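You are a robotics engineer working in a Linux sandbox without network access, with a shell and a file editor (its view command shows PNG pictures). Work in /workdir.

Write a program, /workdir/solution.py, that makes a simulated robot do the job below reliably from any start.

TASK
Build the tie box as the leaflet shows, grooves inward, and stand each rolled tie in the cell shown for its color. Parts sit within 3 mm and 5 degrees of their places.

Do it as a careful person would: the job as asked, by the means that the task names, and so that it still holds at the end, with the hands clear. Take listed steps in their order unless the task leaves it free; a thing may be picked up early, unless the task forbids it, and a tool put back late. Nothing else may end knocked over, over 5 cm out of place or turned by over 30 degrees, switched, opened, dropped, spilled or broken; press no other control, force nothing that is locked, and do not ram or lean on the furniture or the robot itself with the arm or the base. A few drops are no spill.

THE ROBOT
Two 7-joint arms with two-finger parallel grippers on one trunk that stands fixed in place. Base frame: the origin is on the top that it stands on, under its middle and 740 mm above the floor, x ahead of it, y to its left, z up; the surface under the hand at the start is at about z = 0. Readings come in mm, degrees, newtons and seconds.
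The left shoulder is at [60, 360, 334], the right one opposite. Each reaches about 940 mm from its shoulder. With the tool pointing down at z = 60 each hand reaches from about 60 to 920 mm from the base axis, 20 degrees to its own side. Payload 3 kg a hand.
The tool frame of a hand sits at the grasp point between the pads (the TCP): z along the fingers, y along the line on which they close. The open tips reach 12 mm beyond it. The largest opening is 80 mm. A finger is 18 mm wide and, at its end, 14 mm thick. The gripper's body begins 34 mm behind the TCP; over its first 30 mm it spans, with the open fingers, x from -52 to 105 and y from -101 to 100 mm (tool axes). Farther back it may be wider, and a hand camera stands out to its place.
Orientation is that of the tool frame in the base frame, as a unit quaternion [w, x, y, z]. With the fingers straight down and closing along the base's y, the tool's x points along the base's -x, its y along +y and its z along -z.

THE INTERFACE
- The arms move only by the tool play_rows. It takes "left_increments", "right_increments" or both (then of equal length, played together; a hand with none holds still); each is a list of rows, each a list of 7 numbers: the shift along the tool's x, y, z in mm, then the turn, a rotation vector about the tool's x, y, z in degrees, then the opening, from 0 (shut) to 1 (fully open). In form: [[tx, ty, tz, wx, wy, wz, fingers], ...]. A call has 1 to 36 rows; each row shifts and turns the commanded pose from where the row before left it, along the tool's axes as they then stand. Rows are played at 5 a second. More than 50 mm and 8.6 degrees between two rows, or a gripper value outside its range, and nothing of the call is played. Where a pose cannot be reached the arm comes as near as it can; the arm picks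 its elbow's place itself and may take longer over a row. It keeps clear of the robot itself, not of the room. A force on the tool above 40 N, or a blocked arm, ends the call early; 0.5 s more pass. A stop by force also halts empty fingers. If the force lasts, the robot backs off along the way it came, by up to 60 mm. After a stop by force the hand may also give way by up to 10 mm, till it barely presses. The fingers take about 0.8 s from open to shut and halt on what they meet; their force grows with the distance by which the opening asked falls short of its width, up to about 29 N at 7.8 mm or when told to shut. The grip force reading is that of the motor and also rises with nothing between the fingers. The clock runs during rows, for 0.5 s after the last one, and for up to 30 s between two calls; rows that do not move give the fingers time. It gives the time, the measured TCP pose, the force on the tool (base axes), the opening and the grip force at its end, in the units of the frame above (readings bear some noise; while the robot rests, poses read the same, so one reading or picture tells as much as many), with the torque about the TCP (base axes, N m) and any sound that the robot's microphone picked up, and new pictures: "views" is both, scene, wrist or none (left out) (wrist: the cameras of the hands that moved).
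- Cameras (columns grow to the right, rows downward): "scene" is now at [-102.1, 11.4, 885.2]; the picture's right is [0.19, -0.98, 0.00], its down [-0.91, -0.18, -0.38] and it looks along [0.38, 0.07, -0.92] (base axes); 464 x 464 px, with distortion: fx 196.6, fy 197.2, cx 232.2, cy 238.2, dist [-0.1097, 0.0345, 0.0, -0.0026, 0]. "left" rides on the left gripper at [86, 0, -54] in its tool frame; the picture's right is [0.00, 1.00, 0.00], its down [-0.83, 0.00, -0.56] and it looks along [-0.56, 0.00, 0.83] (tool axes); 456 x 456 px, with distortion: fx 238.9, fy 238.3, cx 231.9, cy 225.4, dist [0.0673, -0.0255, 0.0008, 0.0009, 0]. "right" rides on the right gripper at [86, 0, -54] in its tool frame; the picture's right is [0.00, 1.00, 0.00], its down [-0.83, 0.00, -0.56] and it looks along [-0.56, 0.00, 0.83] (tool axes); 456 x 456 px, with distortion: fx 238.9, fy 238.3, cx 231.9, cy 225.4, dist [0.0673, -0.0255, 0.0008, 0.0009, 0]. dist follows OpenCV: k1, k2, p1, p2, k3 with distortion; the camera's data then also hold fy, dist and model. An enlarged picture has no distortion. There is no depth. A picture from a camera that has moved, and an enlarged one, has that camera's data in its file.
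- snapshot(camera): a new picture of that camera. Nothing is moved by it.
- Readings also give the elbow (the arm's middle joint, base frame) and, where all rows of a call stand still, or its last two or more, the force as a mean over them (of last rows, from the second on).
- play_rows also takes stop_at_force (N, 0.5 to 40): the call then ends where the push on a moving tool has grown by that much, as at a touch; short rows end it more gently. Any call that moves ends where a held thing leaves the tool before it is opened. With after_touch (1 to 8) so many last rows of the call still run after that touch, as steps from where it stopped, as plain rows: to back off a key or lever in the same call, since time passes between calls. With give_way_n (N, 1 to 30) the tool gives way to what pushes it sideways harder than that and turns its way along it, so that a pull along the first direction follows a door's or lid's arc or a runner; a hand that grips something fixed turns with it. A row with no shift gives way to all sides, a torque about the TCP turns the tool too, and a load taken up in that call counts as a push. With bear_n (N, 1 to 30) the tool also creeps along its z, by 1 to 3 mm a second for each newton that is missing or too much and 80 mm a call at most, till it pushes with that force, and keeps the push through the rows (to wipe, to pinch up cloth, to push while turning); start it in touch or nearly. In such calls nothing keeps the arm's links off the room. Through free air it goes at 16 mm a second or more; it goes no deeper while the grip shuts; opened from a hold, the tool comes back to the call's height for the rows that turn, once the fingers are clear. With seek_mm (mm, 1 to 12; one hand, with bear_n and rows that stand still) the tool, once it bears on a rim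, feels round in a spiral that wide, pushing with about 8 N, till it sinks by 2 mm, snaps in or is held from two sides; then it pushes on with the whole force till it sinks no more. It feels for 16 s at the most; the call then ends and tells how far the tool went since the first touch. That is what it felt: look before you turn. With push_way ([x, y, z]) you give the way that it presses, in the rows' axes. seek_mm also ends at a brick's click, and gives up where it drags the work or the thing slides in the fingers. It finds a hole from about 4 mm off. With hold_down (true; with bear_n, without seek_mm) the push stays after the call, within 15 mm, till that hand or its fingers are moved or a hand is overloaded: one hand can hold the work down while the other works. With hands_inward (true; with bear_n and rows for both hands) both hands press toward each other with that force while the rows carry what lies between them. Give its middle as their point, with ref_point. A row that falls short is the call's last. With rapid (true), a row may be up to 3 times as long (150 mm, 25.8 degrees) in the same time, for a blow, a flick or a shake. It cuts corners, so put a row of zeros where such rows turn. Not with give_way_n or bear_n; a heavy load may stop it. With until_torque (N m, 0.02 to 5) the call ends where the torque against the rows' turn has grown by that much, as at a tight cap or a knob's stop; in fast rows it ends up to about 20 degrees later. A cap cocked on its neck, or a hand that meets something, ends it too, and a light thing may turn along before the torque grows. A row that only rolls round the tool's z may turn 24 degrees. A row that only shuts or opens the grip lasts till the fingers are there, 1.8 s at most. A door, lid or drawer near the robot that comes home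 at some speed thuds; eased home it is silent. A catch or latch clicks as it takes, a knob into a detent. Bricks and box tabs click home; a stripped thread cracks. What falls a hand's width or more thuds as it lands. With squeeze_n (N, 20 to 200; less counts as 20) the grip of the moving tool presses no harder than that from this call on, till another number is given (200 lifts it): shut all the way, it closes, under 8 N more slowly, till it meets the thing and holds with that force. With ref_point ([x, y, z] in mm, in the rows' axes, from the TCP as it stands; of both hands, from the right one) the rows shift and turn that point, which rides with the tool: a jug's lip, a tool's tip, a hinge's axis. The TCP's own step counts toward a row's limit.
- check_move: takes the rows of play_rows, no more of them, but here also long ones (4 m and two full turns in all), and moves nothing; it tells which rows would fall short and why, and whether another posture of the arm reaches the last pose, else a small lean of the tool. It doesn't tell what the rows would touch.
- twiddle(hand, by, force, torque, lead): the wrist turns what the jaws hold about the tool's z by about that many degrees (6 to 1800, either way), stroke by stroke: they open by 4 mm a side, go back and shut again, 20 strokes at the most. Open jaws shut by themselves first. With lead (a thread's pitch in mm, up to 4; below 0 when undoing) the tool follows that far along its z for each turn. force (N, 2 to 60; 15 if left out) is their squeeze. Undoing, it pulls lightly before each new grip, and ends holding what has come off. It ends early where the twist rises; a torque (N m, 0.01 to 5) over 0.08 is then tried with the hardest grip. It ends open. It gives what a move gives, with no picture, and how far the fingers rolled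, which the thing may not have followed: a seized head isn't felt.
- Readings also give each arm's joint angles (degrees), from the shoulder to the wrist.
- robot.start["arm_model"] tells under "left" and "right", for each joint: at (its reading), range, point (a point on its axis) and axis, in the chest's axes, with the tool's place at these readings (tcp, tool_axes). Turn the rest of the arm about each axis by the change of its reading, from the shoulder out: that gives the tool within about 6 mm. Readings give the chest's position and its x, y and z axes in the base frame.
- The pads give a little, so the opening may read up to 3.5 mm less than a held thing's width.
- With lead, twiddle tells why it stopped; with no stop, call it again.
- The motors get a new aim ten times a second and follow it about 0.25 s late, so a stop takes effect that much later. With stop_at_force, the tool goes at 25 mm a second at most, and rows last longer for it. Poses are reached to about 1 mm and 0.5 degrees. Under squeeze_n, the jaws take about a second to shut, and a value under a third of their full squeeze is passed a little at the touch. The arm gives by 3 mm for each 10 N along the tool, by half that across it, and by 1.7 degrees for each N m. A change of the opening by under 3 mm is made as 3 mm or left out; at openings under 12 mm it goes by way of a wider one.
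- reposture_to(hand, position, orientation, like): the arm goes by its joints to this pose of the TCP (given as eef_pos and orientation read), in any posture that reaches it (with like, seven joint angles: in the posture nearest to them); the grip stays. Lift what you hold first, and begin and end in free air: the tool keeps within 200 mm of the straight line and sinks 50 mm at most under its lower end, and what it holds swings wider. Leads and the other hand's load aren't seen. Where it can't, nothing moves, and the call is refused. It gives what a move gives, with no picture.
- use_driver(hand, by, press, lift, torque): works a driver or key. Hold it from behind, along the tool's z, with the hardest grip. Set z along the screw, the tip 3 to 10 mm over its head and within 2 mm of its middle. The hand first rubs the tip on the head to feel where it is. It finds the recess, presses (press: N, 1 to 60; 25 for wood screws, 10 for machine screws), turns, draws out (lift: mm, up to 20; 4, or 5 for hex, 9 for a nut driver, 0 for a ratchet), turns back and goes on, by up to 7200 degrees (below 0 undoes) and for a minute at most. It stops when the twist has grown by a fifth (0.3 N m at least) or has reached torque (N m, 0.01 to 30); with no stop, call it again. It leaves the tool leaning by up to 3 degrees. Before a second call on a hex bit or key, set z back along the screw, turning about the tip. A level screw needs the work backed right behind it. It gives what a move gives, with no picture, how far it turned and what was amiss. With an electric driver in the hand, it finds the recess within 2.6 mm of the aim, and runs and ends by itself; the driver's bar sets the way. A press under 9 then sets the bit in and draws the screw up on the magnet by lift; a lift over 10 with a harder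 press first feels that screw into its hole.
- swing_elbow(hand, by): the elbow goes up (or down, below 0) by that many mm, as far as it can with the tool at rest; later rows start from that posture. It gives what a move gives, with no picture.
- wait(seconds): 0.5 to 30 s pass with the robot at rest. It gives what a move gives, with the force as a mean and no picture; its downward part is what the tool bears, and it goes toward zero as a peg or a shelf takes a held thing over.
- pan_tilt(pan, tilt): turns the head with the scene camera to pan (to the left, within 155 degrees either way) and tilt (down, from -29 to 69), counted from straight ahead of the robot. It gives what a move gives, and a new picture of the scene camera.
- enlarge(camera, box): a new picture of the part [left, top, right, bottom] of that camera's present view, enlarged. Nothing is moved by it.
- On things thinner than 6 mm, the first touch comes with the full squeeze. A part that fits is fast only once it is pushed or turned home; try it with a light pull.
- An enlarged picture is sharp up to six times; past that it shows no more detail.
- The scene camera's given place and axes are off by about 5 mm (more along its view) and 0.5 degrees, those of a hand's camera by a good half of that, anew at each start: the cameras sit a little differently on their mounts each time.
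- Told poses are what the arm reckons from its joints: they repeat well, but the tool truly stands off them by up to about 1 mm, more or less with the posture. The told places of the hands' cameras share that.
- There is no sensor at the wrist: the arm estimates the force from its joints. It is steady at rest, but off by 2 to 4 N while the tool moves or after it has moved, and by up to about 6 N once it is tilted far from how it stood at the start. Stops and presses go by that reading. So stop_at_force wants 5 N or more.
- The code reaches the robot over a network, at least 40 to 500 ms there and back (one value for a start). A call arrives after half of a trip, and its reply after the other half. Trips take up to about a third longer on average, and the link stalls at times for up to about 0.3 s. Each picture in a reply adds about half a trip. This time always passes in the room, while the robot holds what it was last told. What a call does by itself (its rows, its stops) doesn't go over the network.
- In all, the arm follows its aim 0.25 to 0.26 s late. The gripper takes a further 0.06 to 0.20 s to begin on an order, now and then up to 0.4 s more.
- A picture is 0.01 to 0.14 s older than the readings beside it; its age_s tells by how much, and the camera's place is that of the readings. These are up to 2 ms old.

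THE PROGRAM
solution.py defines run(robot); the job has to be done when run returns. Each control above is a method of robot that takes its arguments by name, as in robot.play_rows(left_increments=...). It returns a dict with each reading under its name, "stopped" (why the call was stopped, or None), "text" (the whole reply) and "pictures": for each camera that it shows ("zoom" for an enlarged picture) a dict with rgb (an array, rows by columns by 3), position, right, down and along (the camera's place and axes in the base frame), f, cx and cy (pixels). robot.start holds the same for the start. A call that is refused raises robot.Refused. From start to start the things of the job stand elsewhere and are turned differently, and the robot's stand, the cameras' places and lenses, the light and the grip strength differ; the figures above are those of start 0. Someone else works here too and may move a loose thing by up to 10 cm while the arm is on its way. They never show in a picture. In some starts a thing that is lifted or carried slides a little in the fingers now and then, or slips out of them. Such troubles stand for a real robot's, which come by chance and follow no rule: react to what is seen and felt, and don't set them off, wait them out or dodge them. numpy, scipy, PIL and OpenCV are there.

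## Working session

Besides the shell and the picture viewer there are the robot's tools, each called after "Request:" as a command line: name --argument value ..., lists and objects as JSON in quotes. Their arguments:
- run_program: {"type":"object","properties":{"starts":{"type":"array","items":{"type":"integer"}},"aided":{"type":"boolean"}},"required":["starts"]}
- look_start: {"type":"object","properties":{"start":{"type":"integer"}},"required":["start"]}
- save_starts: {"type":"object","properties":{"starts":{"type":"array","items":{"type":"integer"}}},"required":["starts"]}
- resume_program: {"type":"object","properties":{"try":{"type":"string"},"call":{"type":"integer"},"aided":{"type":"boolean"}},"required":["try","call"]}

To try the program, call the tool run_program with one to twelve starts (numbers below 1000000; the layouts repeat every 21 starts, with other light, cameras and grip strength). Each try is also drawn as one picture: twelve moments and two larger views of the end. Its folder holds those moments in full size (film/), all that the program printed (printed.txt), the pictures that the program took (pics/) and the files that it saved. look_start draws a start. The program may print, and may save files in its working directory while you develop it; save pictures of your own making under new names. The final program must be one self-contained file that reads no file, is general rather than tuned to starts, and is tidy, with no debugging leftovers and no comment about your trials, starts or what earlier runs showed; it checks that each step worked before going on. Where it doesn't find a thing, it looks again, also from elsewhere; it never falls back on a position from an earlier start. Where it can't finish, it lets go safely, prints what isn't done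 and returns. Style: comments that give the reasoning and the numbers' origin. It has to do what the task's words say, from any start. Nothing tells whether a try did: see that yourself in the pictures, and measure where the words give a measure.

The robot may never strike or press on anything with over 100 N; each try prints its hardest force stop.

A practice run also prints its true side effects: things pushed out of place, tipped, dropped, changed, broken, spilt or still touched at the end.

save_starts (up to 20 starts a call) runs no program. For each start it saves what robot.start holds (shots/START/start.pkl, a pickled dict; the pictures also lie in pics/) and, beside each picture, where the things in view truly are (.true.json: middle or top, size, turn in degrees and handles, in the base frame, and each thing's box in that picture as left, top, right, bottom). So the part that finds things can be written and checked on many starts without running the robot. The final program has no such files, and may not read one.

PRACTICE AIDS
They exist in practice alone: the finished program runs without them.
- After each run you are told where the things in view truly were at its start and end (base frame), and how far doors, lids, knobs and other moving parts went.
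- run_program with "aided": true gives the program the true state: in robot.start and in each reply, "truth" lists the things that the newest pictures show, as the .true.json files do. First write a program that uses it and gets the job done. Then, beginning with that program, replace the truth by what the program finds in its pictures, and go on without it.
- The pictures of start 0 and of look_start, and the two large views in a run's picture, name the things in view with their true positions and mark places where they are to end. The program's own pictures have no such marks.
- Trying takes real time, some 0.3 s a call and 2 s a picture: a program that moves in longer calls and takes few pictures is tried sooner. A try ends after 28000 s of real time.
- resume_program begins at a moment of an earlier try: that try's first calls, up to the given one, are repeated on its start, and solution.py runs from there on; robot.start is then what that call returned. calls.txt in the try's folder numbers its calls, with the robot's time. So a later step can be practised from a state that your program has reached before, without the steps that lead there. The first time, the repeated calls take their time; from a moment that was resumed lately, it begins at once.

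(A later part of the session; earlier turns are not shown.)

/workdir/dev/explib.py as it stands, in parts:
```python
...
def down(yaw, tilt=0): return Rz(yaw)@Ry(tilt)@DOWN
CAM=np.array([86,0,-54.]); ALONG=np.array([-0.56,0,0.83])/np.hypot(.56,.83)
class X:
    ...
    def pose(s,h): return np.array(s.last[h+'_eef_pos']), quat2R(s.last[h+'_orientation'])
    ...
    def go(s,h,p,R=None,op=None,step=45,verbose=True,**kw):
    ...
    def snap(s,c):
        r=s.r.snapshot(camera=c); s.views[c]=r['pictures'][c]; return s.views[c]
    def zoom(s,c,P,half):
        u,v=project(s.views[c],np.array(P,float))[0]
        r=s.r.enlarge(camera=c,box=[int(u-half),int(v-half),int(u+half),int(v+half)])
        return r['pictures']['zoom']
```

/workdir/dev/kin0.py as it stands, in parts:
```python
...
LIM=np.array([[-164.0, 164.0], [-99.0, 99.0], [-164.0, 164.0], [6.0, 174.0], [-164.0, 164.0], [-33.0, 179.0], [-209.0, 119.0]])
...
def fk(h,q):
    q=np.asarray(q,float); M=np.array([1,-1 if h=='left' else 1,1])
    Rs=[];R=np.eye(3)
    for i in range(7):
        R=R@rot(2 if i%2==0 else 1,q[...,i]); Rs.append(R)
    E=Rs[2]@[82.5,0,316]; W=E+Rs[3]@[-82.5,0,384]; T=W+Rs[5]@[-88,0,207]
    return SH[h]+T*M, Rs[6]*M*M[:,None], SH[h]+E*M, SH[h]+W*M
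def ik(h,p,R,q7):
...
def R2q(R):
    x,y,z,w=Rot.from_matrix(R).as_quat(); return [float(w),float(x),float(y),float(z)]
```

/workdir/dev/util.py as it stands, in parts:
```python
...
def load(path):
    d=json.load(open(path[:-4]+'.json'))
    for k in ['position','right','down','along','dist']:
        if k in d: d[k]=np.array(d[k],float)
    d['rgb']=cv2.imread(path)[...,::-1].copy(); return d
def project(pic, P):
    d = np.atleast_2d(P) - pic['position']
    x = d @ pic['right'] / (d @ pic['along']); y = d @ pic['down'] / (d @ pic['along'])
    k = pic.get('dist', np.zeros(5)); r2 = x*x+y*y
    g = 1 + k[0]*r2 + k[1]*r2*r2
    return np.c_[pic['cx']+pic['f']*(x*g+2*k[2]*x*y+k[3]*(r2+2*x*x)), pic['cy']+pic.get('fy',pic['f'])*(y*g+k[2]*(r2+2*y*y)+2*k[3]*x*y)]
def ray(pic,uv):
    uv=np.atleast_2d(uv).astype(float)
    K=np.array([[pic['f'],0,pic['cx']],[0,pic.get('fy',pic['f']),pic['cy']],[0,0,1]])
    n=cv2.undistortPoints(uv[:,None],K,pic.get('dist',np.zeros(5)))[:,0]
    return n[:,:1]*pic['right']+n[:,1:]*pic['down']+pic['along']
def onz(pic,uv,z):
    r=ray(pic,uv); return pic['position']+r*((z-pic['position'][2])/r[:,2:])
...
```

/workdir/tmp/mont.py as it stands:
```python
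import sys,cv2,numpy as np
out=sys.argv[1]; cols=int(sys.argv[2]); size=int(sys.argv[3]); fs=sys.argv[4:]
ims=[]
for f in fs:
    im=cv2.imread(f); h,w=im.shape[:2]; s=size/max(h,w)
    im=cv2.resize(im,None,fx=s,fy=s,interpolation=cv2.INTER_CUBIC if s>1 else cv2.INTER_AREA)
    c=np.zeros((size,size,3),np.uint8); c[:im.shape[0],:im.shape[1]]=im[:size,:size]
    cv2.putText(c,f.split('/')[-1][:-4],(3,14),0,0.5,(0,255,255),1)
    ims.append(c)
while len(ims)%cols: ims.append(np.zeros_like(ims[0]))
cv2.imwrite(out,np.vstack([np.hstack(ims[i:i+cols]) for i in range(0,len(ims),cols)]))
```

Request:
run_program --starts '[2]'

```text
start 2: the program ran to its end; ended at 57 s after 49 calls; force stops 0; side effects: none; picture: runs/005_start2/film.png
truly, at the start (base frame, mm): tie box base middle [281.0, 215.0, 16.0], turned -97.0 degrees; corner post middle [419.0, 96.0, 30.0], turned 21.0 degrees; corner post middle [44.0, 165.0, 30.0], turned 89.0 degrees; corner post middle [301.0, -216.0, 30.0], turned 149.0 degrees; corner post middle [405.0, -29.0, 30.0], turned -80.0 degrees; long wall middle [360.0, 601.0, 33.0], turned -34.0 degrees; long wall middle [340.0, 571.0, 33.0], turned -34.0 degrees; long divider middle [320.0, 541.0, 31.0], turned -34.0 degrees; short wall middle [299.0, 511.0, 33.0], turned -34.0 degrees; short wall middle [279.0, 481.0, 33.0], turned -34.0 degrees; cross divider middle [259.0, 452.0, 31.0], turned -34.0 degrees; cross divider middle [239.0, 422.0, 31.0], turned -34.0 degrees; red silk tie middle [234.0, -325.0, 38.0], turned 16.0 degrees; blue silk tie middle [104.0, -47.0, 38.0], turned -120.0 degrees; yellow silk tie middle [268.0, -111.0, 38.0], turned -99.0 degrees; green silk tie middle [161.0, -160.0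, 38.0], turned -88.0 degrees
truly, at the end (base frame, mm): tie box base middle [218.0, 187.0, 16.0], turned -103.0 degrees; corner post middle [419.0, 96.0, 30.0], turned 21.0 degrees; corner post middle [44.0, 165.0, 30.0], turned 89.0 degrees; corner post middle [405.0, -29.0, 30.0], turned -80.0 degrees; long wall middle [360.0, 601.0, 33.0], turned -34.0 degrees; long wall middle [340.0, 571.0, 33.0], turned -34.0 degrees; long divider middle [320.0, 541.0, 31.0], turned -34.0 degrees; short wall middle [299.0, 511.0, 33.0], turned -34.0 degrees; short wall middle [279.0, 481.0, 33.0], turned -34.0 degrees; cross divider middle [259.0, 452.0, 31.0], turned -34.0 degrees; cross divider middle [239.0, 422.0, 31.0], turned -34.0 degrees; blue silk tie middle [104.0, -47.0, 38.0], turned -120.0 degrees; yellow silk tie middle [268.0, -111.0, 38.0], turned -99.0 degrees; green silk tie middle [161.0, -160.0, 38.0], turned -88.0 degrees; white silk tie middle [507.0, -201.0, 38.0], turned -116.0 degrees; panel holder middle [299.0, 511.0, 11.0], turned -124.0 degrees
80 90
rep [400. 360. 250.] [ -2. -31.   2. 162.   1.  49.  -1.] -> [ 0.39 -0.09 -0.43  0.07 -0.22  0.13  0.2 ] [-0.3  0.3  0.1] [ 0.   -0.    0.11] None 2.2 real 22.2
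rep [300. 620. 250.] [-45. -28.  -3. 160.  -2.  48.  -1.] -> [ 1.05  0.07 -1.1  -0.2  -0.5   0.24  0.6 ] [ 0.4 -0.   0.5] [-0.15  0.06  0.03] None 2.2 real 23.5
rep [ 300. -100.  250.] [ 47. -28.   1. 160.   0.  48. -73.] -> [-0.82 -0.05  0.99 -0.01  0.52  0.06 -0.3 ] [-0.5  0.  -0. ] [-0.06 -0.1  -0.  ] None 4.0 real 28.0
rep [300. -50. 250.] [  49.  -20.    3.  153.    2.   47. -109.] -> [ 0.41  0.13 -0.36 -0.16 -0.15  0.15 -0.1 ] [ 0.3  0.4 -0.3] [-0.09  0.13  0.19] None 2.2 real 30.3
rep [195.32 116.21 150.  ] [ 80.   9.  -6. 138.   2.  33. -10.] -> [-1.25 -0.03  1.28 -0.02 -0.79 -0.01  0.5 ] [-0.22  0.09  0.  ] [-0.01 -0.16  0.19] None 3.6 real 33.7
right go [195.32 116.21  32.  ] err [-0.02 -0.11  0.3 ] [ 0.01  0.16 -0.32] q [78.2, 26.3, -3.3, 136.4, 4.9, 17.4, -12.4] F [-0.5, 0.2, 2.0] w 31.5 None t 44.6
t: 46.4
left_eef_pos: [300.3, 620.1, 250.5]
left_orientation: [0.0, -0.384, 0.924, 0.0]
left_wrist_force: [-1.1, 2.7, -2.9]
left_mean force: [-1.05, 2.68, -2.77]
left_torque: [-0.06, -0.05, 0.0]
left_width: 80.2
left_gripper_force: 0.1
left_joint angles: [-43.7, -28.0, -3.8, 159.7, -2.4, 48.3, -0.3]
left_elbow: [2.0, 311.8, 652.1]
right_eef_pos: [195.3, 115.8, 31.8]
right_orientation: [0.0, -0.662, 0.75, 0.0]
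right_wrist_force: [-0.3, 0.1, 2.1]
right_mean force: [-0.31, 0.44, 2.14]
right_torque: [0.05, -0.05, 0.15]
right_width: 8.0
right_gripper_force: 28.0
right_joint angles: [78.2, 26.3, -3.3, 136.4, 4.9, 17.4, -12.4]
right_elbow: [108.8, -152.0, 581.1]
right joints allow a turn about the tool's z of: [160.0, -240.0]
chest position: [0.1, -0.1, 334.0]
chest axes: [[1.0, 0.0, 0.0], [0.0, 1.0, 0.0], [0.0, 0.0, 1.0]]
head pan, tilt: [12.2, 61.7]
right go [195.32  96.21  32.  ] err [-0.12  1.19 -0.4 ] [ 0.16 -0.01  0.4 ] q [77.3, 24.7, -3.0, 139.9, 4.9, 15.4, -13.4] F [-0.4, 4.1, 1.1] w 8.0 None t 48.0
right go [125.32  96.21  32.  ] err [ 1.68 -1.31 -0.3 ] [-0.16  0.01 -0.81] q [76.5, 23.3, 3.9, 143.0, -6.4, 13.9, 3.9] F [2.7, -0.2, -0.3] w 8.4 None t 51.9
right go [125.32  96.21  32.  ] err [-0.92 -0.01  0.  ] [-0.21 -0.14  0.67] q [67.8, 23.9, 11.0, 142.2, -17.8, 15.2, -25.5] F [0.7, 0.3, -0.3] w 11.0 None t 53.6
right go [124.3  96.5 183.1] err [ 0.6  0.1 -0.5] [0.06 0.1  0.  ] q [59.3, -0.6, 22.7, 144.4, 0.3, 36.0, -38.9] F [-1.1, 0.0, 0.1] w 31.9 None t 56.9
real 48.64754915237427
```

```bash
cd /workdir; sed -n '1p;21,85p' runs/005_start2/printed.txt | cut -c1-700; python3 tmp/mont.py tmp/a.png 3 480 $(ls runs/005_start2/pics/*.png | sed -n 4,12p)
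```

```text
rep [ 450. -300.  330.] [  7. -27.   2. 146.   1.  61.   8.] -> [ 0.11 -0.04 -0.14  0.    0.   -0.15 -0.2 ] [ 0.  -0.3 -0.2] [-0.   -0.11  0.23] None 2.5 real 1.5
head pan, tilt: [12.2, 61.7]
rep [400. 360. 250.] [ -2. -31.   2. 162.   1.  49.  -1.] -> [ 0.39 -0.09 -0.43 -0.03 -0.22  0.03  0.2 ] [0.1 0.3 0.5] [-0.11 -0.    0.11] None 1.4 real 2.3
[0, 0, 0, 0, 0, 0] [400.5, 360.1, 250.2] [0.0, -0.001, 1.0, 0.0] [-1.5, -30.8, 1.5, 162.0, 1.1, 48.9, -0.7] [1.5, 0.2, -0.9] 4.8
[0, 0.2, 0, 0, 0, 0] [400.5, 360.1, 250.2] [0.0, -0.001, 1.0, 0.0] [-1.5, -30.8, 1.5, 162.0, 1.1, 48.9, -0.7] [1.5, 0.2, -0.9] 5.8
[0, 0.2, 0, 0, 0, 0] [400.5, 360.1, 250.2] [0.0, -0.001, 1.0, 0.0] [-1.5, -30.8, 1.5, 162.0, 1.1, 48.9, -0.7] [1.5, 0.1, -0.9] 6.8
[0, 0.2, 0, 0, 0, 0] [400.3, 360.8, 250.2] [0.0, -0.001, 1.0, 0.0] [-1.5, -30.9, 1.5, 162.0, 1.1, 48.9, -0.8] [1.5, -0.2, -1.1] 7.8
[0, 0.2, 0, 0, 0, 0] [400.4, 360.7, 250.1] [0.0, -0.001, 1.0, 0.0] [-1.5, -30.9, 1.5, 162.0, 1.1, 48.9, -0.8] [1.5, -0.1, -1.1] 8.7
[0, 0.2, 0, 0, 0, 0] [400.4, 360.7, 250.2] [0.0, -0.001, 1.0, 0.0] [-1.5, -30.9, 1.5, 162.0, 1.1, 48.9, -0.8] [1.4, -0.1, -1.1] 9.7
[0, -0.2, 0, 0, 0, 0] [400.4, 360.6, 250.2] [0.0, -0.001, 1.0, 0.0] [-1.5, -30.9, 1.5, 162.0, 1.1, 48.9, -0.8] [1.5, -0.1, -1.1] 10.6
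[0, -0.2, 0, 0, 0, 0] [400.4, 360.7, 250.2] [0.0, -0.001, 1.0, 0.0] [-1.5, -30.9, 1.5, 162.0, 1.1, 48.9, -0.8] [1.5, 0.0, -1.2] 11.6
[0, -0.2, 0, 0, 0, 0] [400.4, 360.7, 250.1] [0.0, -0.001, 1.0, 0.0] [-1.5, -30.9, 1.5, 162.0, 1.1, 48.9, -0.8] [1.5, -0.1, -1.1] 12.6
[0, -0.2, 0, 0, 0, 0] [400.4, 360.6, 250.1] [0.0, -0.001, 1.0, 0.0] [-1.5, -30.9, 1.5, 162.0, 1.1, 48.9, -0.8] [1.4, -0.1, -1.2] 13.5
[0, -0.2, 0, 0, 0, 0] [400.4, 360.6, 250.1] [0.0, -0.001, 1.0, 0.0] [-1.5, -30.9, 1.5, 162.0, 1.1, 48.9, -0.8] [1.5, -0.2, -1.2] 14.5
[0.3, 0, 0, 0, 0, 0] [400.4, 360.6, 250.1] [0.0, -0.001, 1.0, 0.0] [-1.5, -30.9, 1.5, 162.0, 1.1, 48.9, -0.8] [1.6, -0.1, -1.2] 15.4
[0.3, 0, 0, 0, 0, 0] [399.1, 360.4, 249.9] [0.0, -0.001, 1.0, 0.0] [-1.5, -31.1, 1.5, 162.1, 1.1, 48.9, -0.8] [1.2, 0.1, -1.7] 16.4
[0.3, 0, 0, 0, 0, 0] [399.1, 360.4, 249.8] [0.0, -0.001, 1.0, 0.0] [-1.5, -31.1, 1.5, 162.1, 1.1, 48.9, -0.8] [1.2, 0.2, -1.7] 17.4
[0, 0, 0, 0, 0, 0.1] [399.1, 360.4, 249.8] [0.0, -0.001, 1.0, 0.0] [-1.5, -31.1, 1.5, 162.1, 1.1, 48.9, -0.8] [1.3, 0.1, -1.7] 18.4
[0, 0, 0, 0, 0, 0.1] [399.1, 360.4, 249.8] [0.0, -0.001, 1.0, 0.0] [-1.5, -31.1, 1.5, 162.1, 1.1, 48.9, -0.8] [1.3, 0.2, -1.7] 19.3
[0, 0, 0, 0, 0, 0.1] [399.1, 360.4, 249.8] [0.0, 0.004, 1.0, 0.0] [-1.4, -31.1, 1.4, 162.1, 1.0, 48.9, -1.2] [1.2, 0.4, -1.6] 20.2
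[0, 0, 0, 0, 0, 0.1] [399.1, 360.4, 249.8] [0.0, 0.004, 1.0, 0.0] [-1.4, -31.1, 1.4, 162.1, 1.0, 48.9, -1.2] [1.1, 0.4, -1.6] 21.2
[0, 0, 0, 0, 0, -0.1] [399.1, 360.4, 249.8] [0.0, 0.004, 1.0, 0.0] [-1.4, -31.1, 1.4, 162.1, 1.0, 48.9, -1.2] [1.2, 0.4, -1.5] 22.2
[0, 0, 0, 0, 0, -0.1] [399.1, 360.4, 249.8] [0.0, 0.004, 1.0, 0.0] [-1.4, -31.1, 1.4, 162.1, 1.0, 48.9, -1.2] [1.2, 0.3, -1.6] 23.1
[0, 0, 0, 0, 0, -0.1] [399.1, 360.4, 249.8] [0.0, 0.004, 1.0, 0.0] [-1.4, -31.1, 1.4, 162.1, 1.0, 48.9, -1.2] [1.2, 0.4, -1.5] 24.1
[0, 0, 0, 0, 0, -0.1] [399.1, 360.4, 249.8] [0.0, -0.001, 1.0, 0.0] [-1.5, -31.1, 1.5, 162.2, 1.1, 48.9, -0.8] [1.4, 0.8, -2.1] 25.1
[0, 0, 30, 0, 0, 0] [399.0, 360.0, 219.7] [-0.001, -0.001, 1.0, 0.0] [-1.4, -27.0, 1.6, 164.3, 1.1, 42.8, -0.7] [0.1, 0.9, -1.4] 26.0
[0, 0, 0, 0, 0, 0] [399.0, 360.0, 220.0] [0.0, -0.001, 1.0, 0.0] [-1.4, -27.1, 1.6, 164.3, 1.1, 42.8, -0.7] [0.1, 0.7, -1.7] 27.0
[0, 0, -30, 0, 0, 0] [398.5, 360.1, 250.5] [0.001, -0.001, 1.0, 0.0] [-1.4, -31.3, 1.5, 162.3, 1.1, 49.0, -0.7] [-0.7, 1.3, -1.5] 27.9
[0, 0, 0, 0, 0, 0] [398.6, 360.1, 250.3] [0.0, -0.001, 1.0, 0.0] [-1.4, -31.2, 1.5, 162.2, 1.1, 49.0, -0.7] [-0.5, 1.3, -1.5] 28.9
real 18.680678606033325
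{'stopped': None, 'text': "left hand would fall short: row 3, 4, 5, 6 (row 3: the arm would meet the robot's body; short by 45.0 mm and 0.0 degrees; no clear posture reaches the last pose from here)", 'left hand would fall short': "row 3, 4, 5, 6 (row 3: the arm would meet the robot's body; short by 45.0 mm and 0.0 degrees; no clear posture reaches the last pose from here)", 'pictures': {}}
left hand would fall short: row 2 (row 2: joint 4 at its end (1 is at the shoulder); short by 219.0 mm and 0.0 degrees; no clear posture reaches the last pose from here)
noik 240 180
noik 180 180
noik 150 180
noik 130 180
noik 110 180
noik 180 0
noik 180 90
noik 180 90
rep [400. 360. 250.] [ -2. -31.   2. 162.   1.  49.  -1.] -> [ 0.39 -0.09 -0.43  0.07 -0.22  0.13  0.2 ] [-0.3  0.3  0.1] [ 0.   -0.    0.11] None 2.2 real 22.2
rep [300. 620. 250.] [-45. -28.  -3. 160.  -2.  48.  -1.] -> [ 1.05  0.07 -1.1  -0.2  -0.5   0.24  0.6 ] [ 0.4 -0.   0.5] [-0.15  0.06  0.03] None 2.2 real 23.5
rep [ 300. -100.  250.] [ 47. -28.   1. 160.   0.  48. -73.] -> [-0.82 -0.05  0.99 -0.01  0.52  0.06 -0.3 ] [-0.5  0.  -0. ] [-0.06 -0.1  -0.  ] None 4.0 real 28.0
rep [300. -50. 250.] [  49.  -20.    3.  153.    2.   47. -109.] -> [ 0.41  0.13 -0.36 -0.16 -0.15  0.15 -0.1 ] [ 0.3  0.4 -0.3] [-0.09  0.13  0.19] None 2.2 real 30.3
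rep [195.32 116.21 150.  ] [ 80.   9.  -6. 138.   2.  33. -10.] -> [-1.25 -0.03  1.28 -0.02 -0.79 -0.01  0.5 ] [-0.22  0.09  0.  ] [-0.01 -0.16  0.19] None 3.6 real 33.7
right go [195.32 116.21  32.  ] err [-0.02 -0.11  0.3 ] [ 0.01  0.16 -0.32] q [78.2, 26.3, -3.3, 136.4, 4.9, 17.4, -12.4] F [-0.5, 0.2, 2.0] w 31.5 None t 44.6
t: 46.4
left_eef_pos: [300.3, 620.1, 250.5]
left_orientation: [0.0, -0.384, 0.924, 0.0]
left_wrist_force: [-1.1, 2.7, -2.9]
left_mean force: [-1.05, 2.68, -2.77]
left_torque: [-0.06, -0.05, 0.0]
left_width: 80.2
left_gripper_force: 0.1
left_joint angles: [-43.7, -28.0, -3.8, 159.7, -2.4, 48.3, -0.3]
left_elbow: [2.0, 311.8, 652.1]
right_eef_pos: [195.3, 115.8, 31.8]
right_orientation: [0.0, -0.662, 0.75, 0.0]
right_wrist_force: [-0.3, 0.1, 2.1]
right_mean force: [-0.31, 0.44, 2.14]
right_torque: [0.05, -0.05, 0.15]
right_width: 8.0
right_gripper_force: 28.0
right_joint angles: [78.2, 26.3, -3.3, 136.4, 4.9, 17.4, -12.4]
right_elbow: [108.8, -152.0, 581.1]
right joints allow a turn about the tool's z of: [160.0, -240.0]
```

View /workdir/tmp/a.png

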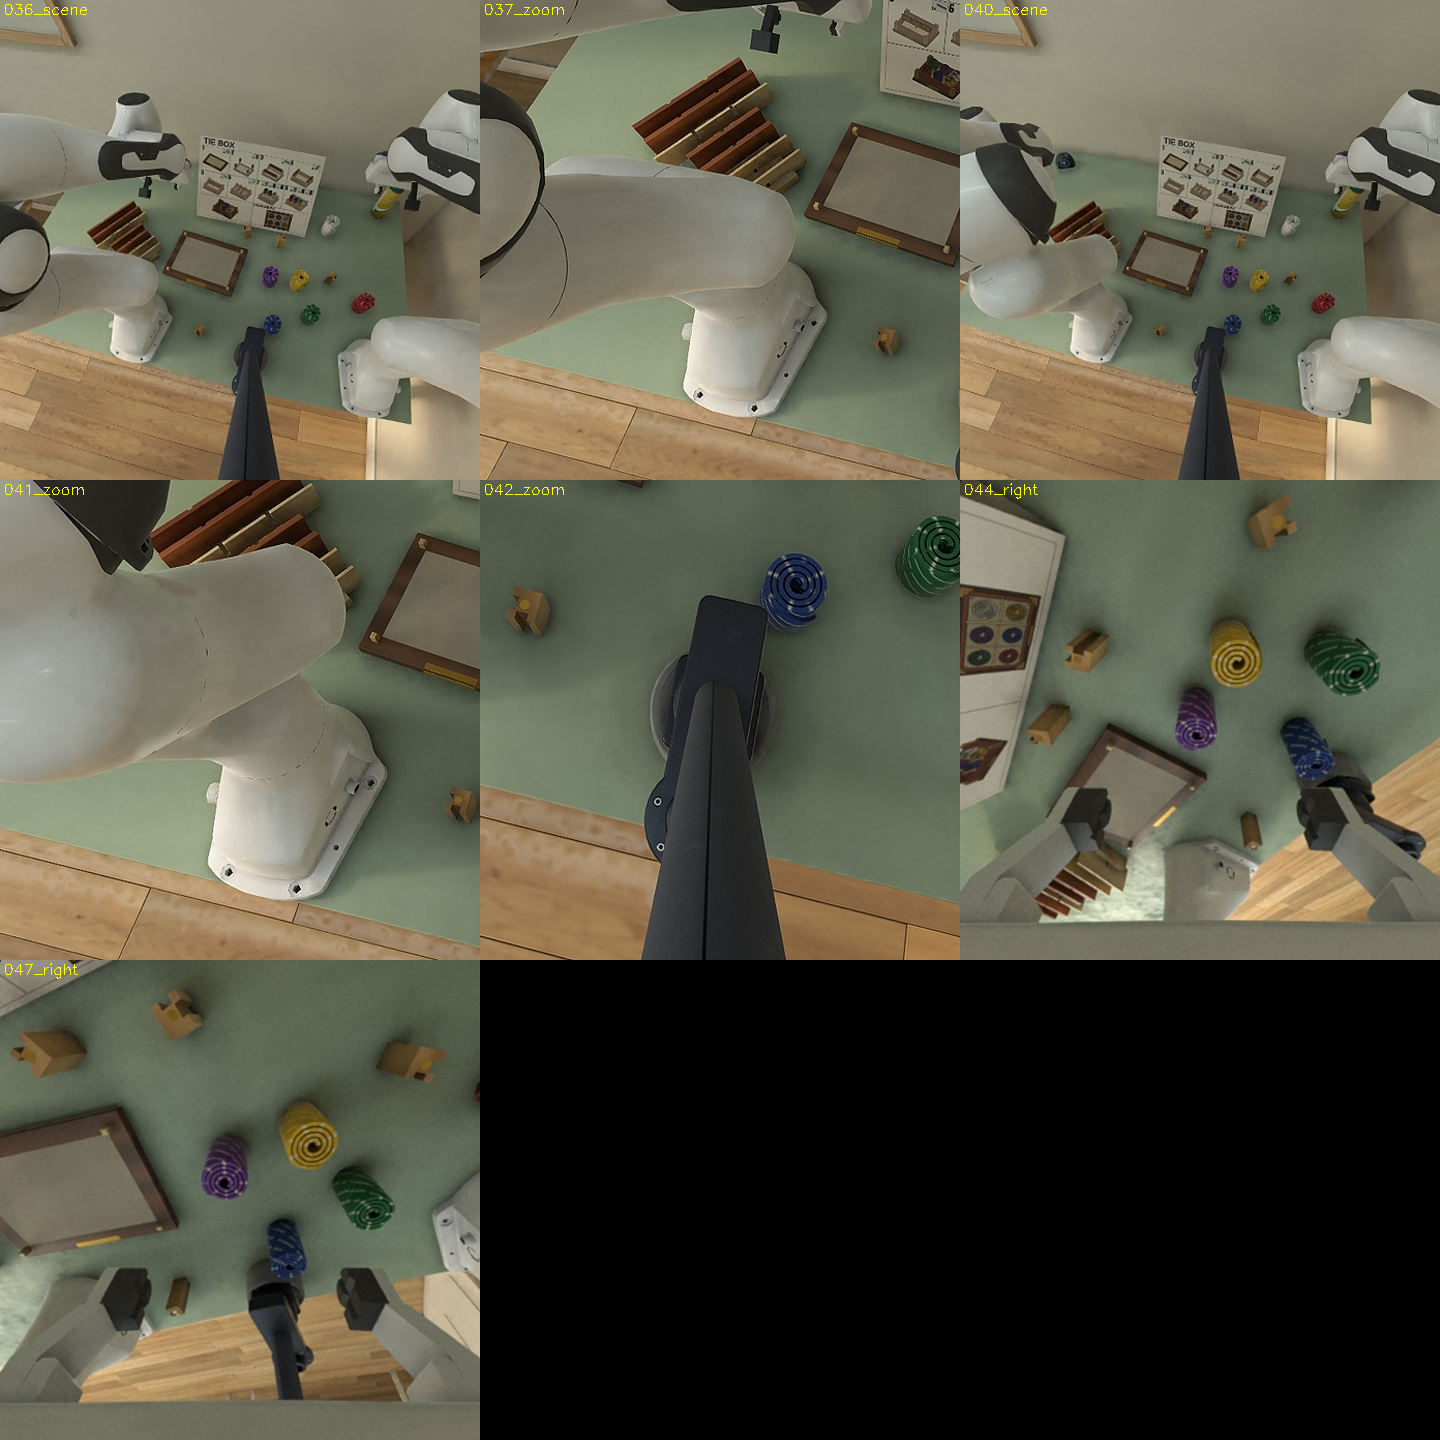

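```bash
cd /workdir; cat >> dev/kin0.py <<'E'
def rep(x,h,p,R,q7=None,cost=None):
    Q=ik(h,np.array(p,float),R,np.arange(-205,119,2.) if q7 is None else q7)
    if not len(Q): print('NOIK',p); return
    E=fk(h,Q)[2]
    c=-E[:,2]*0.3+np.abs(Q[:,2])+3*np.maximum(0,10-np.minimum(Q-LIM[:,0],LIM[:,1]-Q)).sum(1)
    q=Q[np.argmin(c)]
    try: r=x.r.reposture_to(hand=h,position=[float(v) for v in p],orientation=R2q(R),like=[float(v) for v in q])
    except x.r.Refused as e: print('REFUSED',p,np.round(q),e); return
    x.last.update(r); p1,R1=x.pose(h)
    print('rep',np.array(p),np.round(q),'err',p1-p,r['stopped'],r['t']); return r
def aim(x,h,cam,P,up=(0,0,1)):
    a=np.array(P,float)-cam; a/=np.linalg.norm(a); r=np.cross(up,a); r/=np.linalg.norm(r); d=np.cross(a,r)
    Rc=np.c_[r,d,a]; Rm=np.c_[[0,1,0],np.cross(ALONG,[0,1,0]),ALONG]; R=Rc@Rm.T
    return rep(x,h,np.array(cam)-R@CAM,R)
def grip(x,h,op,n=3):
    r=x.r.play_rows(**{h+'_increments':[[0,0,0,0,0,0,op]]*n}); x.open[h]=op; x.last.update(r); print('grip',r[h+'_width'],r[h+'_gripper_force'],r['t']); return r
E
cat dev/explib.py dev/kin0.py > solution.py; cat >> solution.py <<'E'
def run(robot):
    x=X(robot)
    rep(x,'right',[450,-300,330],down(0))
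    rep(x,'left',[330,150,200],down(0))
    aim(x,'right',[330,-200,260],[330,150,260]); x.snap('right'); x.zoom('right',[330,150,260],100); print(x.pose('left'),x.last['left_joint angles'])
    rep(x,'left',[330,150,200],down(-90)); x.snap('right');x.zoom('right',[330,150,240],90);print(x.pose('left'),x.last['left_joint angles'])
    grip(x,'left',.2); x.zoom('right',[330,150,220],40); x.snap('left')
    rep(x,'left',[400,450,300],down(0))
    aim(x,'right',[330,-200,260],[0,0,260]); x.snap('right'); 
    aim(x,'right',[200,-200,260],[0,0,200]); x.snap('right'); 
    aim(x,'right',[300,-200,220],[500,150,150]); x.snap('right'); 
    rep(x,'right',[301,-216,200],down(149-90))
    x.go('right',[301,-216,50],op=.6); x.snap('right'); grip(x,'right',0)
    x.go('right',[301,-216,200]); x.snap('right'); x.zoom('right',[301,-216,185],60)
    R=np.c_[[0,0,1],[1,0,0],[0,1,0]].astype(float)
    rep(x,'right',[350,0,250],R)
    aim(x,'left',[360,200,270],[350,50,250]); x.snap('left'); x.zoom('left',[350,50,250],38)
    aim(x,'left',[350,200,310],[350,50,250]); x.snap('left'); x.zoom('left',[350,50,250],38)
E
```

```text
(no output)
```

Request:
run_program --starts '[2]'

```text
start 2: the program ran to its end; ended at 46 s after 31 calls; force stops 0; side effects: none; picture: runs/006_start2/film.png
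truly, at the start (base frame, mm): tie box base middle [281.0, 215.0, 16.0], turned -97.0 degrees; corner post middle [419.0, 96.0, 30.0], turned 21.0 degrees; corner post middle [44.0, 165.0, 30.0], turned 89.0 degrees; corner post middle [301.0, -216.0, 30.0], turned 149.0 degrees; corner post middle [405.0, -29.0, 30.0], turned -80.0 degrees; long wall middle [360.0, 601.0, 33.0], turned -34.0 degrees; long wall middle [340.0, 571.0, 33.0], turned -34.0 degrees; long divider middle [320.0, 541.0, 31.0], turned -34.0 degrees; short wall middle [299.0, 511.0, 33.0], turned -34.0 degrees; short wall middle [279.0, 481.0, 33.0], turned -34.0 degrees; cross divider middle [259.0, 452.0, 31.0], turned -34.0 degrees; cross divider middle [239.0, 422.0, 31.0], turned -34.0 degrees; red silk tie middle [234.0, -325.0, 38.0], turned 16.0 degrees; blue silk tie middle [104.0, -47.0, 38.0], turned -120.0 degrees; yellow silk tie middle [268.0, -111.0, 38.0], turned -99.0 degrees; green silk tie middle [161.0, -160.0, 38.0], turned -88.0 degrees
truly, at the end (base frame, mm): tie box base middle [281.0, 215.0, 16.0], turned -97.0 degrees; corner post middle [419.0, 96.0, 30.0], turned 21.0 degrees; corner post middle [44.0, 165.0, 30.0], turned 89.0 degrees; corner post middle [301.0, -216.0, 30.0], turned 149.0 degrees; corner post middle [405.0, -29.0, 30.0], turned -80.0 degrees; long wall middle [360.0, 601.0, 33.0], turned -34.0 degrees; long wall middle [340.0, 571.0, 33.0], turned -34.0 degrees; long divider middle [320.0, 541.0, 31.0], turned -34.0 degrees; short wall middle [299.0, 511.0, 33.0], turned -34.0 degrees; short wall middle [279.0, 481.0, 33.0], turned -34.0 degrees; cross divider middle [259.0, 452.0, 31.0], turned -34.0 degrees; cross divider middle [239.0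, 422.0, 31.0], turned -34.0 degrees; red silk tie middle [234.0, -325.0, 38.0], turned 16.0 degrees; blue silk tie middle [104.0, -47.0, 38.0], turned -120.0 degrees; yellow silk tie middle [268.0, -111.0, 38.0], turned -99.0 degrees; green silk tie middle [161.0, -160.0, 38.0], turned -88.0 degrees
rep [ 450 -300  330] [  9. -27.  -1. 146.  -0.  61.   9.] err [ 0.   0.  -0.2] None 2.5
rep [330 150 200] [ 36. -23.   2. 165.   1.  38.  37.] err [-0.1  0.1  0.1] None 4.3
rep [ 330.   -107.14  301.09] [  23.  -38.    5.  168.   78.   52. -117.] err [ 0.1   0.44 -0.19] None 8.3
(array([330.1, 150.1, 200.1]), array([[-1., -0.,  0.],
       [-0.,  1.,  0.],
       [-0.,  0., -1.]])) [34.9, -23.3, 3.4, 164.9, 2.2, 38.4, 36.4]
rep [330 150 200] [ 36. -23.   2. 165.   1.  38. -53.] err [ 0.1  0.2 -0.3] None 12.2
(array([330.1, 150.2, 199.7]), array([[ 0.,  1.,  0.],
       [ 1.,  0.,  0.],
       [ 0.,  0., -1.]])) [36.0, -23.2, 2.1, 164.9, 1.3, 38.3, -53.1]
grip 16.3 0.0 14.9
rep [400 450 300] [-15. -33.   0. 156.   0.  58. -15.] err [-0.3  0.7 -0.1] None 18.1
rep [ 250.58 -151.87  301.09] [  21.  -25.   -2.  154.   39.   93. -143.] err [ 0.42 -0.03  0.01] None 20.0
NOIK [ 129.74 -129.74  280.92]
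rep [ 348.88 -114.46  244.59] [  47.  -27.    0.  166.  112.   10. -121.] err [-0.38 -0.04 -0.09] None 23.7
rep [ 301 -216  200] [ 54. -41. -31. 174. -28.  47.  -9.] err [-0.2 -0.6  0. ] None 28.4
right go [ 301. -216.   50.] err [ 0.5 -0.1 37.4] [ 0.1   0.06 -0.  ] q [84.8, -12.3, -69.3, 173.7, -46.9, 15.6, 3.0] F [-2.2, 0.2, 0.2] w 47.9 None t 30.0
grip 0.0 22.1 32.3
right go [ 301. -216.  200.] err [-0.3  0.6  0.3] [ 0.06 -0.1  -0.1 ] q [69.8, -49.8, -49.6, 172.2, -45.1, 54.9, 3.6] F [-1.2, 0.5, 0.3] w 0.0 None t 33.9
rep [350   0 250] [-11.  -2.  42. 158. 119.  80.  21.] err [ 0.   0.2 -0.6] None 39.4
rep [353.52 102.74 298.48] [  31.  -32.   -3.  162.   65.   47. -111.] err [-0.12 -0.14 -0.48] None 42.6
rep [350.    98.52 313.66] [ 36. -35.  -1. 161.  43.  41. -85.] err [-0.1  -0.32  0.44] None 45.0
```

```bash
cd /workdir; ls runs/006_start2/pics/*.png | xargs -n1 basename | tr '\n' ' '; cat > tmp/flip.py <<'E'
import sys,cv2
for f in sys.argv[1:]:
    cv2.imwrite('tmp/f_'+f.split('/')[-1],cv2.imread(f)[::-1,::-1])
E
rm -f tmp/f_*; python3 tmp/flip.py $(ls runs/006_start2/pics/*.png | sed -n 4,11p); python3 tmp/mont.py tmp/a.png 3 520 tmp/f_*
```

```text
000_left.png 000_right.png 000_scene.png 005_right.png 006_zoom.png 008_right.png 009_zoom.png 012_zoom.png 013_left.png 017_right.png 018_right.png 020_right.png 024_right.png 028_right.png 029_zoom.png 033_left.png 034_zoom.png 037_left.png 038_zoom.png 
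```

View /workdir/tmp/a.png

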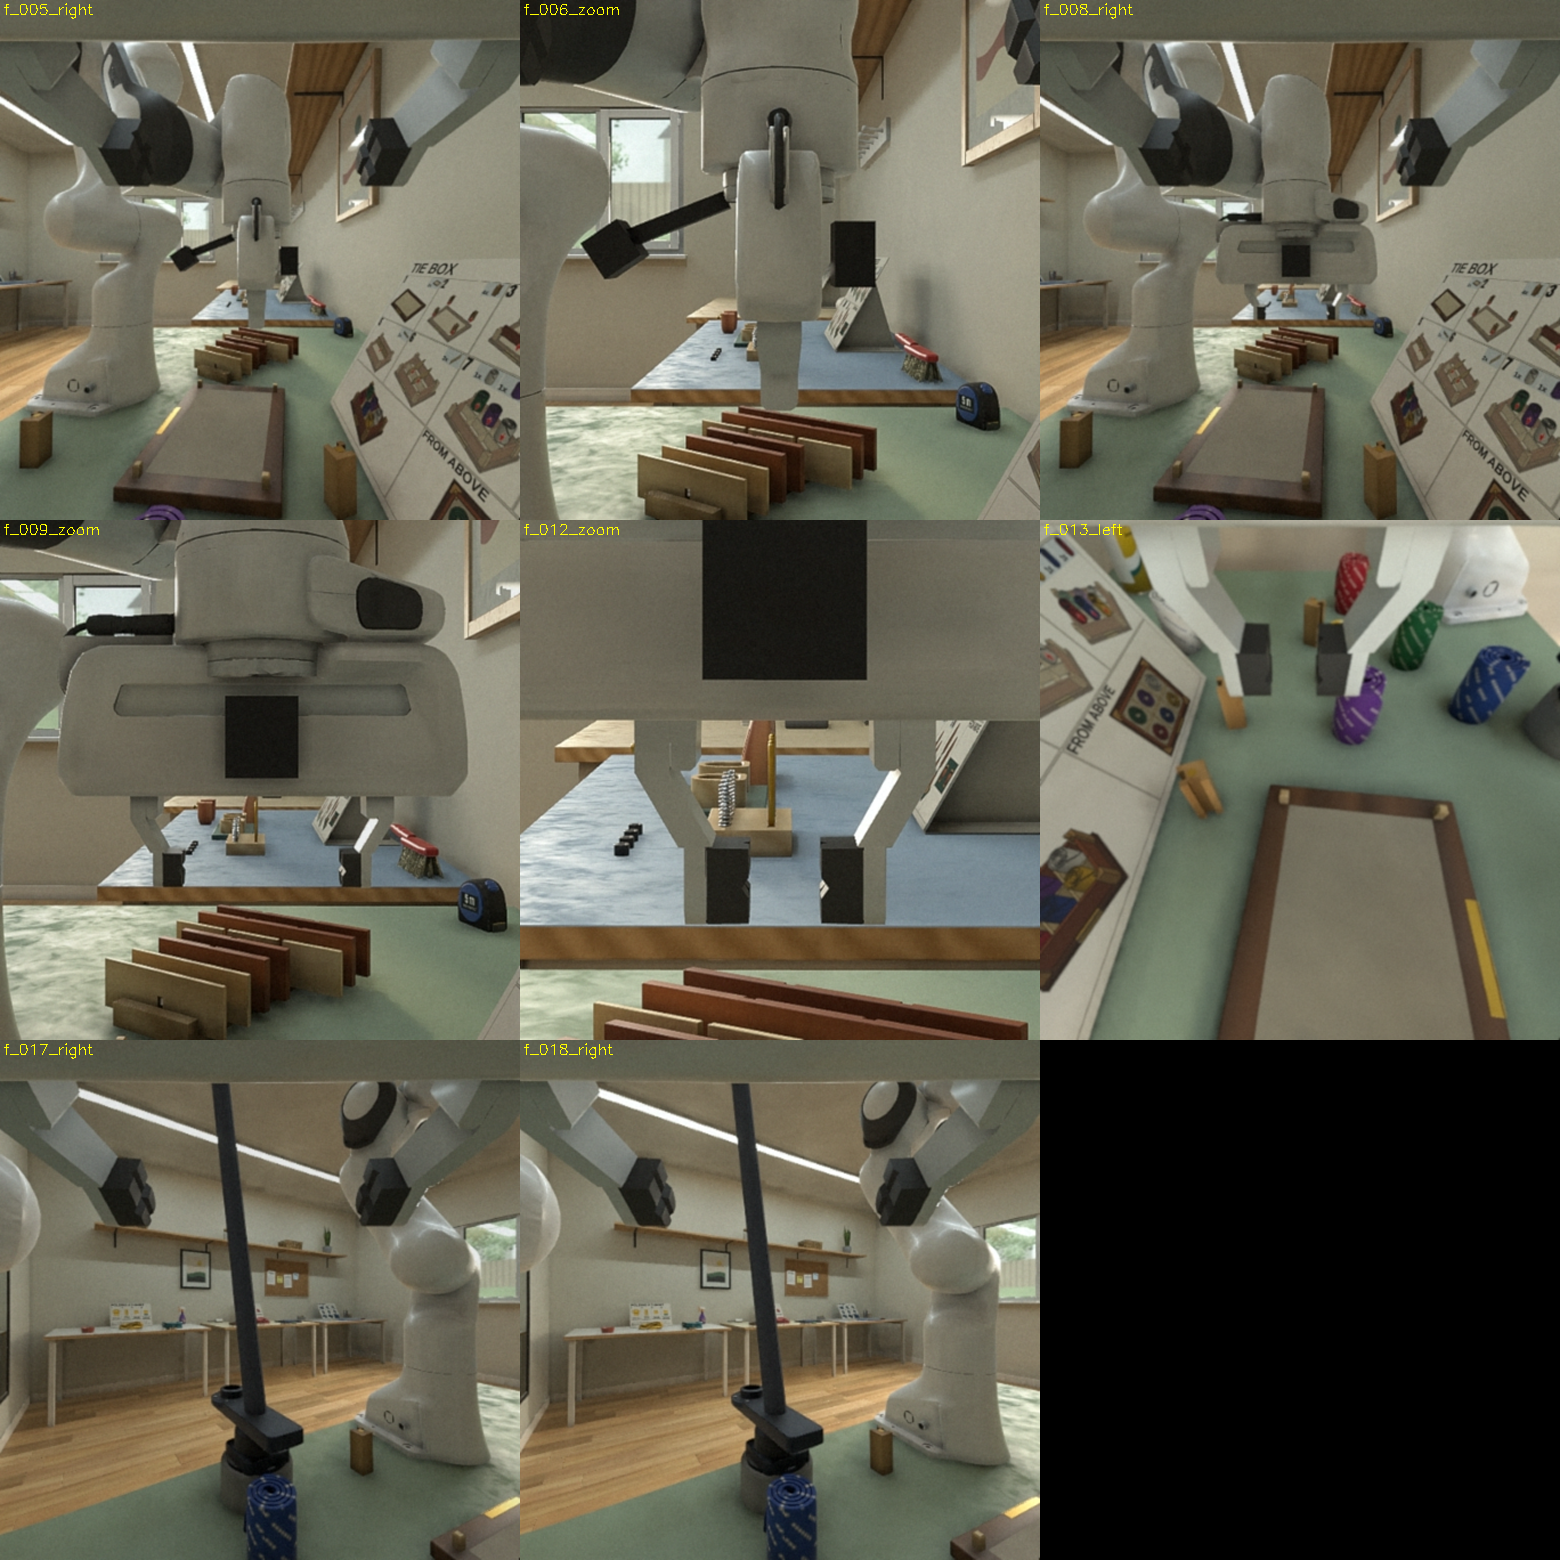

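```bash
cd /workdir; cat >> dev/util.py <<'E'
def plane(pic,o,ex,ey,xr,yr,res,grid=20):
    X,Y=np.meshgrid(np.arange(*xr,res),np.arange(yr[1],yr[0],-res))
    P=np.array(o,float)+X[...,None]*np.array(ex,float)+Y[...,None]*np.array(ey,float)
    uv=project(pic,P.reshape(-1,3)).reshape(*X.shape,2).astype(np.float32)
    im=cv2.remap(pic['rgb'],uv[...,0],uv[...,1],cv2.INTER_CUBIC)[...,::-1].copy()
    if grid:
        ov=im.copy()
        for g in range(-2000,2000,grid):
            u=int(round((g-xr[0])/res)); v=int(round((yr[1]-g)/res))
            cv2.line(ov,(u,0),(u,9999),(0,255,255),1); cv2.line(ov,(0,v),(9999,v),(0,255,255),1)
        im=cv2.addWeighted(im,.75,ov,.25,0)
        for g in range(-2000,2000,grid*2):
            u=int(round((g-xr[0])/res)); v=int(round((yr[1]-g)/res))
            cv2.putText(im,str(g),(u,im.shape[0]-4),0,.4,(0,0,255),1); cv2.putText(im,str(g),(0,v),0,.4,(0,0,255),1)
    return im
def tri(*obs):
    A=np.zeros((3,3));b=np.zeros(3)
    for pic,uv in obs:
        r=ray(pic,uv)[0]; r/=np.linalg.norm(r); M=np.eye(3)-np.outer(r,r); A+=M; b+=M@pic['position']
    return np.linalg.solve(A,b)
E
cat > tmp/m.py <<'E'
import sys; sys.path.insert(0,'dev')
from util import *
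D='runs/006_start2/pics/'
cv2.imwrite('tmp/r1.png',plane(load(D+'005_right.png'),[330,150,200],[1,0,0],[0,0,1],(-200,140),(-30,310),.48))
cv2.imwrite('tmp/r2.png',plane(load(D+'009_zoom.png'),[330,150,200],[1,0,0],[0,0,1],(-120,120),(-40,200),.34))
cv2.imwrite('tmp/r3.png',plane(load(D+'017_right.png'),[0,0,0],[1,0,0],[0,0,1],(-300,300),(-20,580),.85))
cv2.imwrite('tmp/r4.png',plane(load(D+'005_right.png'),[0,360,0],[1,0,0],[0,0,1],(-150,350),(-20,480),.7))
cv2.imwrite('tmp/r5.png',plane(load(D+'020_right.png'),[0,-50,0],[1,0,0],[0,0,1],(400,760),(-20,340),.5))
s=load('runs/003_start2/pics/001_zoom.png'); r=load('runs/004_start2/pics/017_right.png')
k=464/700; m=456/500
print('leaflet bl',tri((s,np.array([97,511])*k),(r,np.array([404,166])*m)),'br',tri((s,np.array([642,621])*k),(r,np.array([92,159])*m)),'tl',tri((s,np.array([113,98])*k),(r,np.array([440,413])*m)))
print(onz(s,np.array([[97,511],[642,621]])*k,0))
s=load('runs/005_start2/pics/042_zoom.png'); k=464/480
print(onz(s,np.array([[702-480,597-480],[768-480,607-480]])*k,130))
E
python3 tmp/m.py; cp runs/006_start2/pics/020_right.png tmp/r6.png; python3 tmp/mont.py tmp/a.png 3 700 tmp/r[1-6].png
```

```text
leaflet bl [484.86 317.2  -21.36] br [ 456.48 -110.61   13.19] tl [623.04 308.76 263.02]
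[[ 474.66  310.85   -0.  ]
 [ 464.84 -112.49    0.  ]]
[[ 67.36  28.61 130.  ]
 [ 70.55 -20.83 130.  ]]
```

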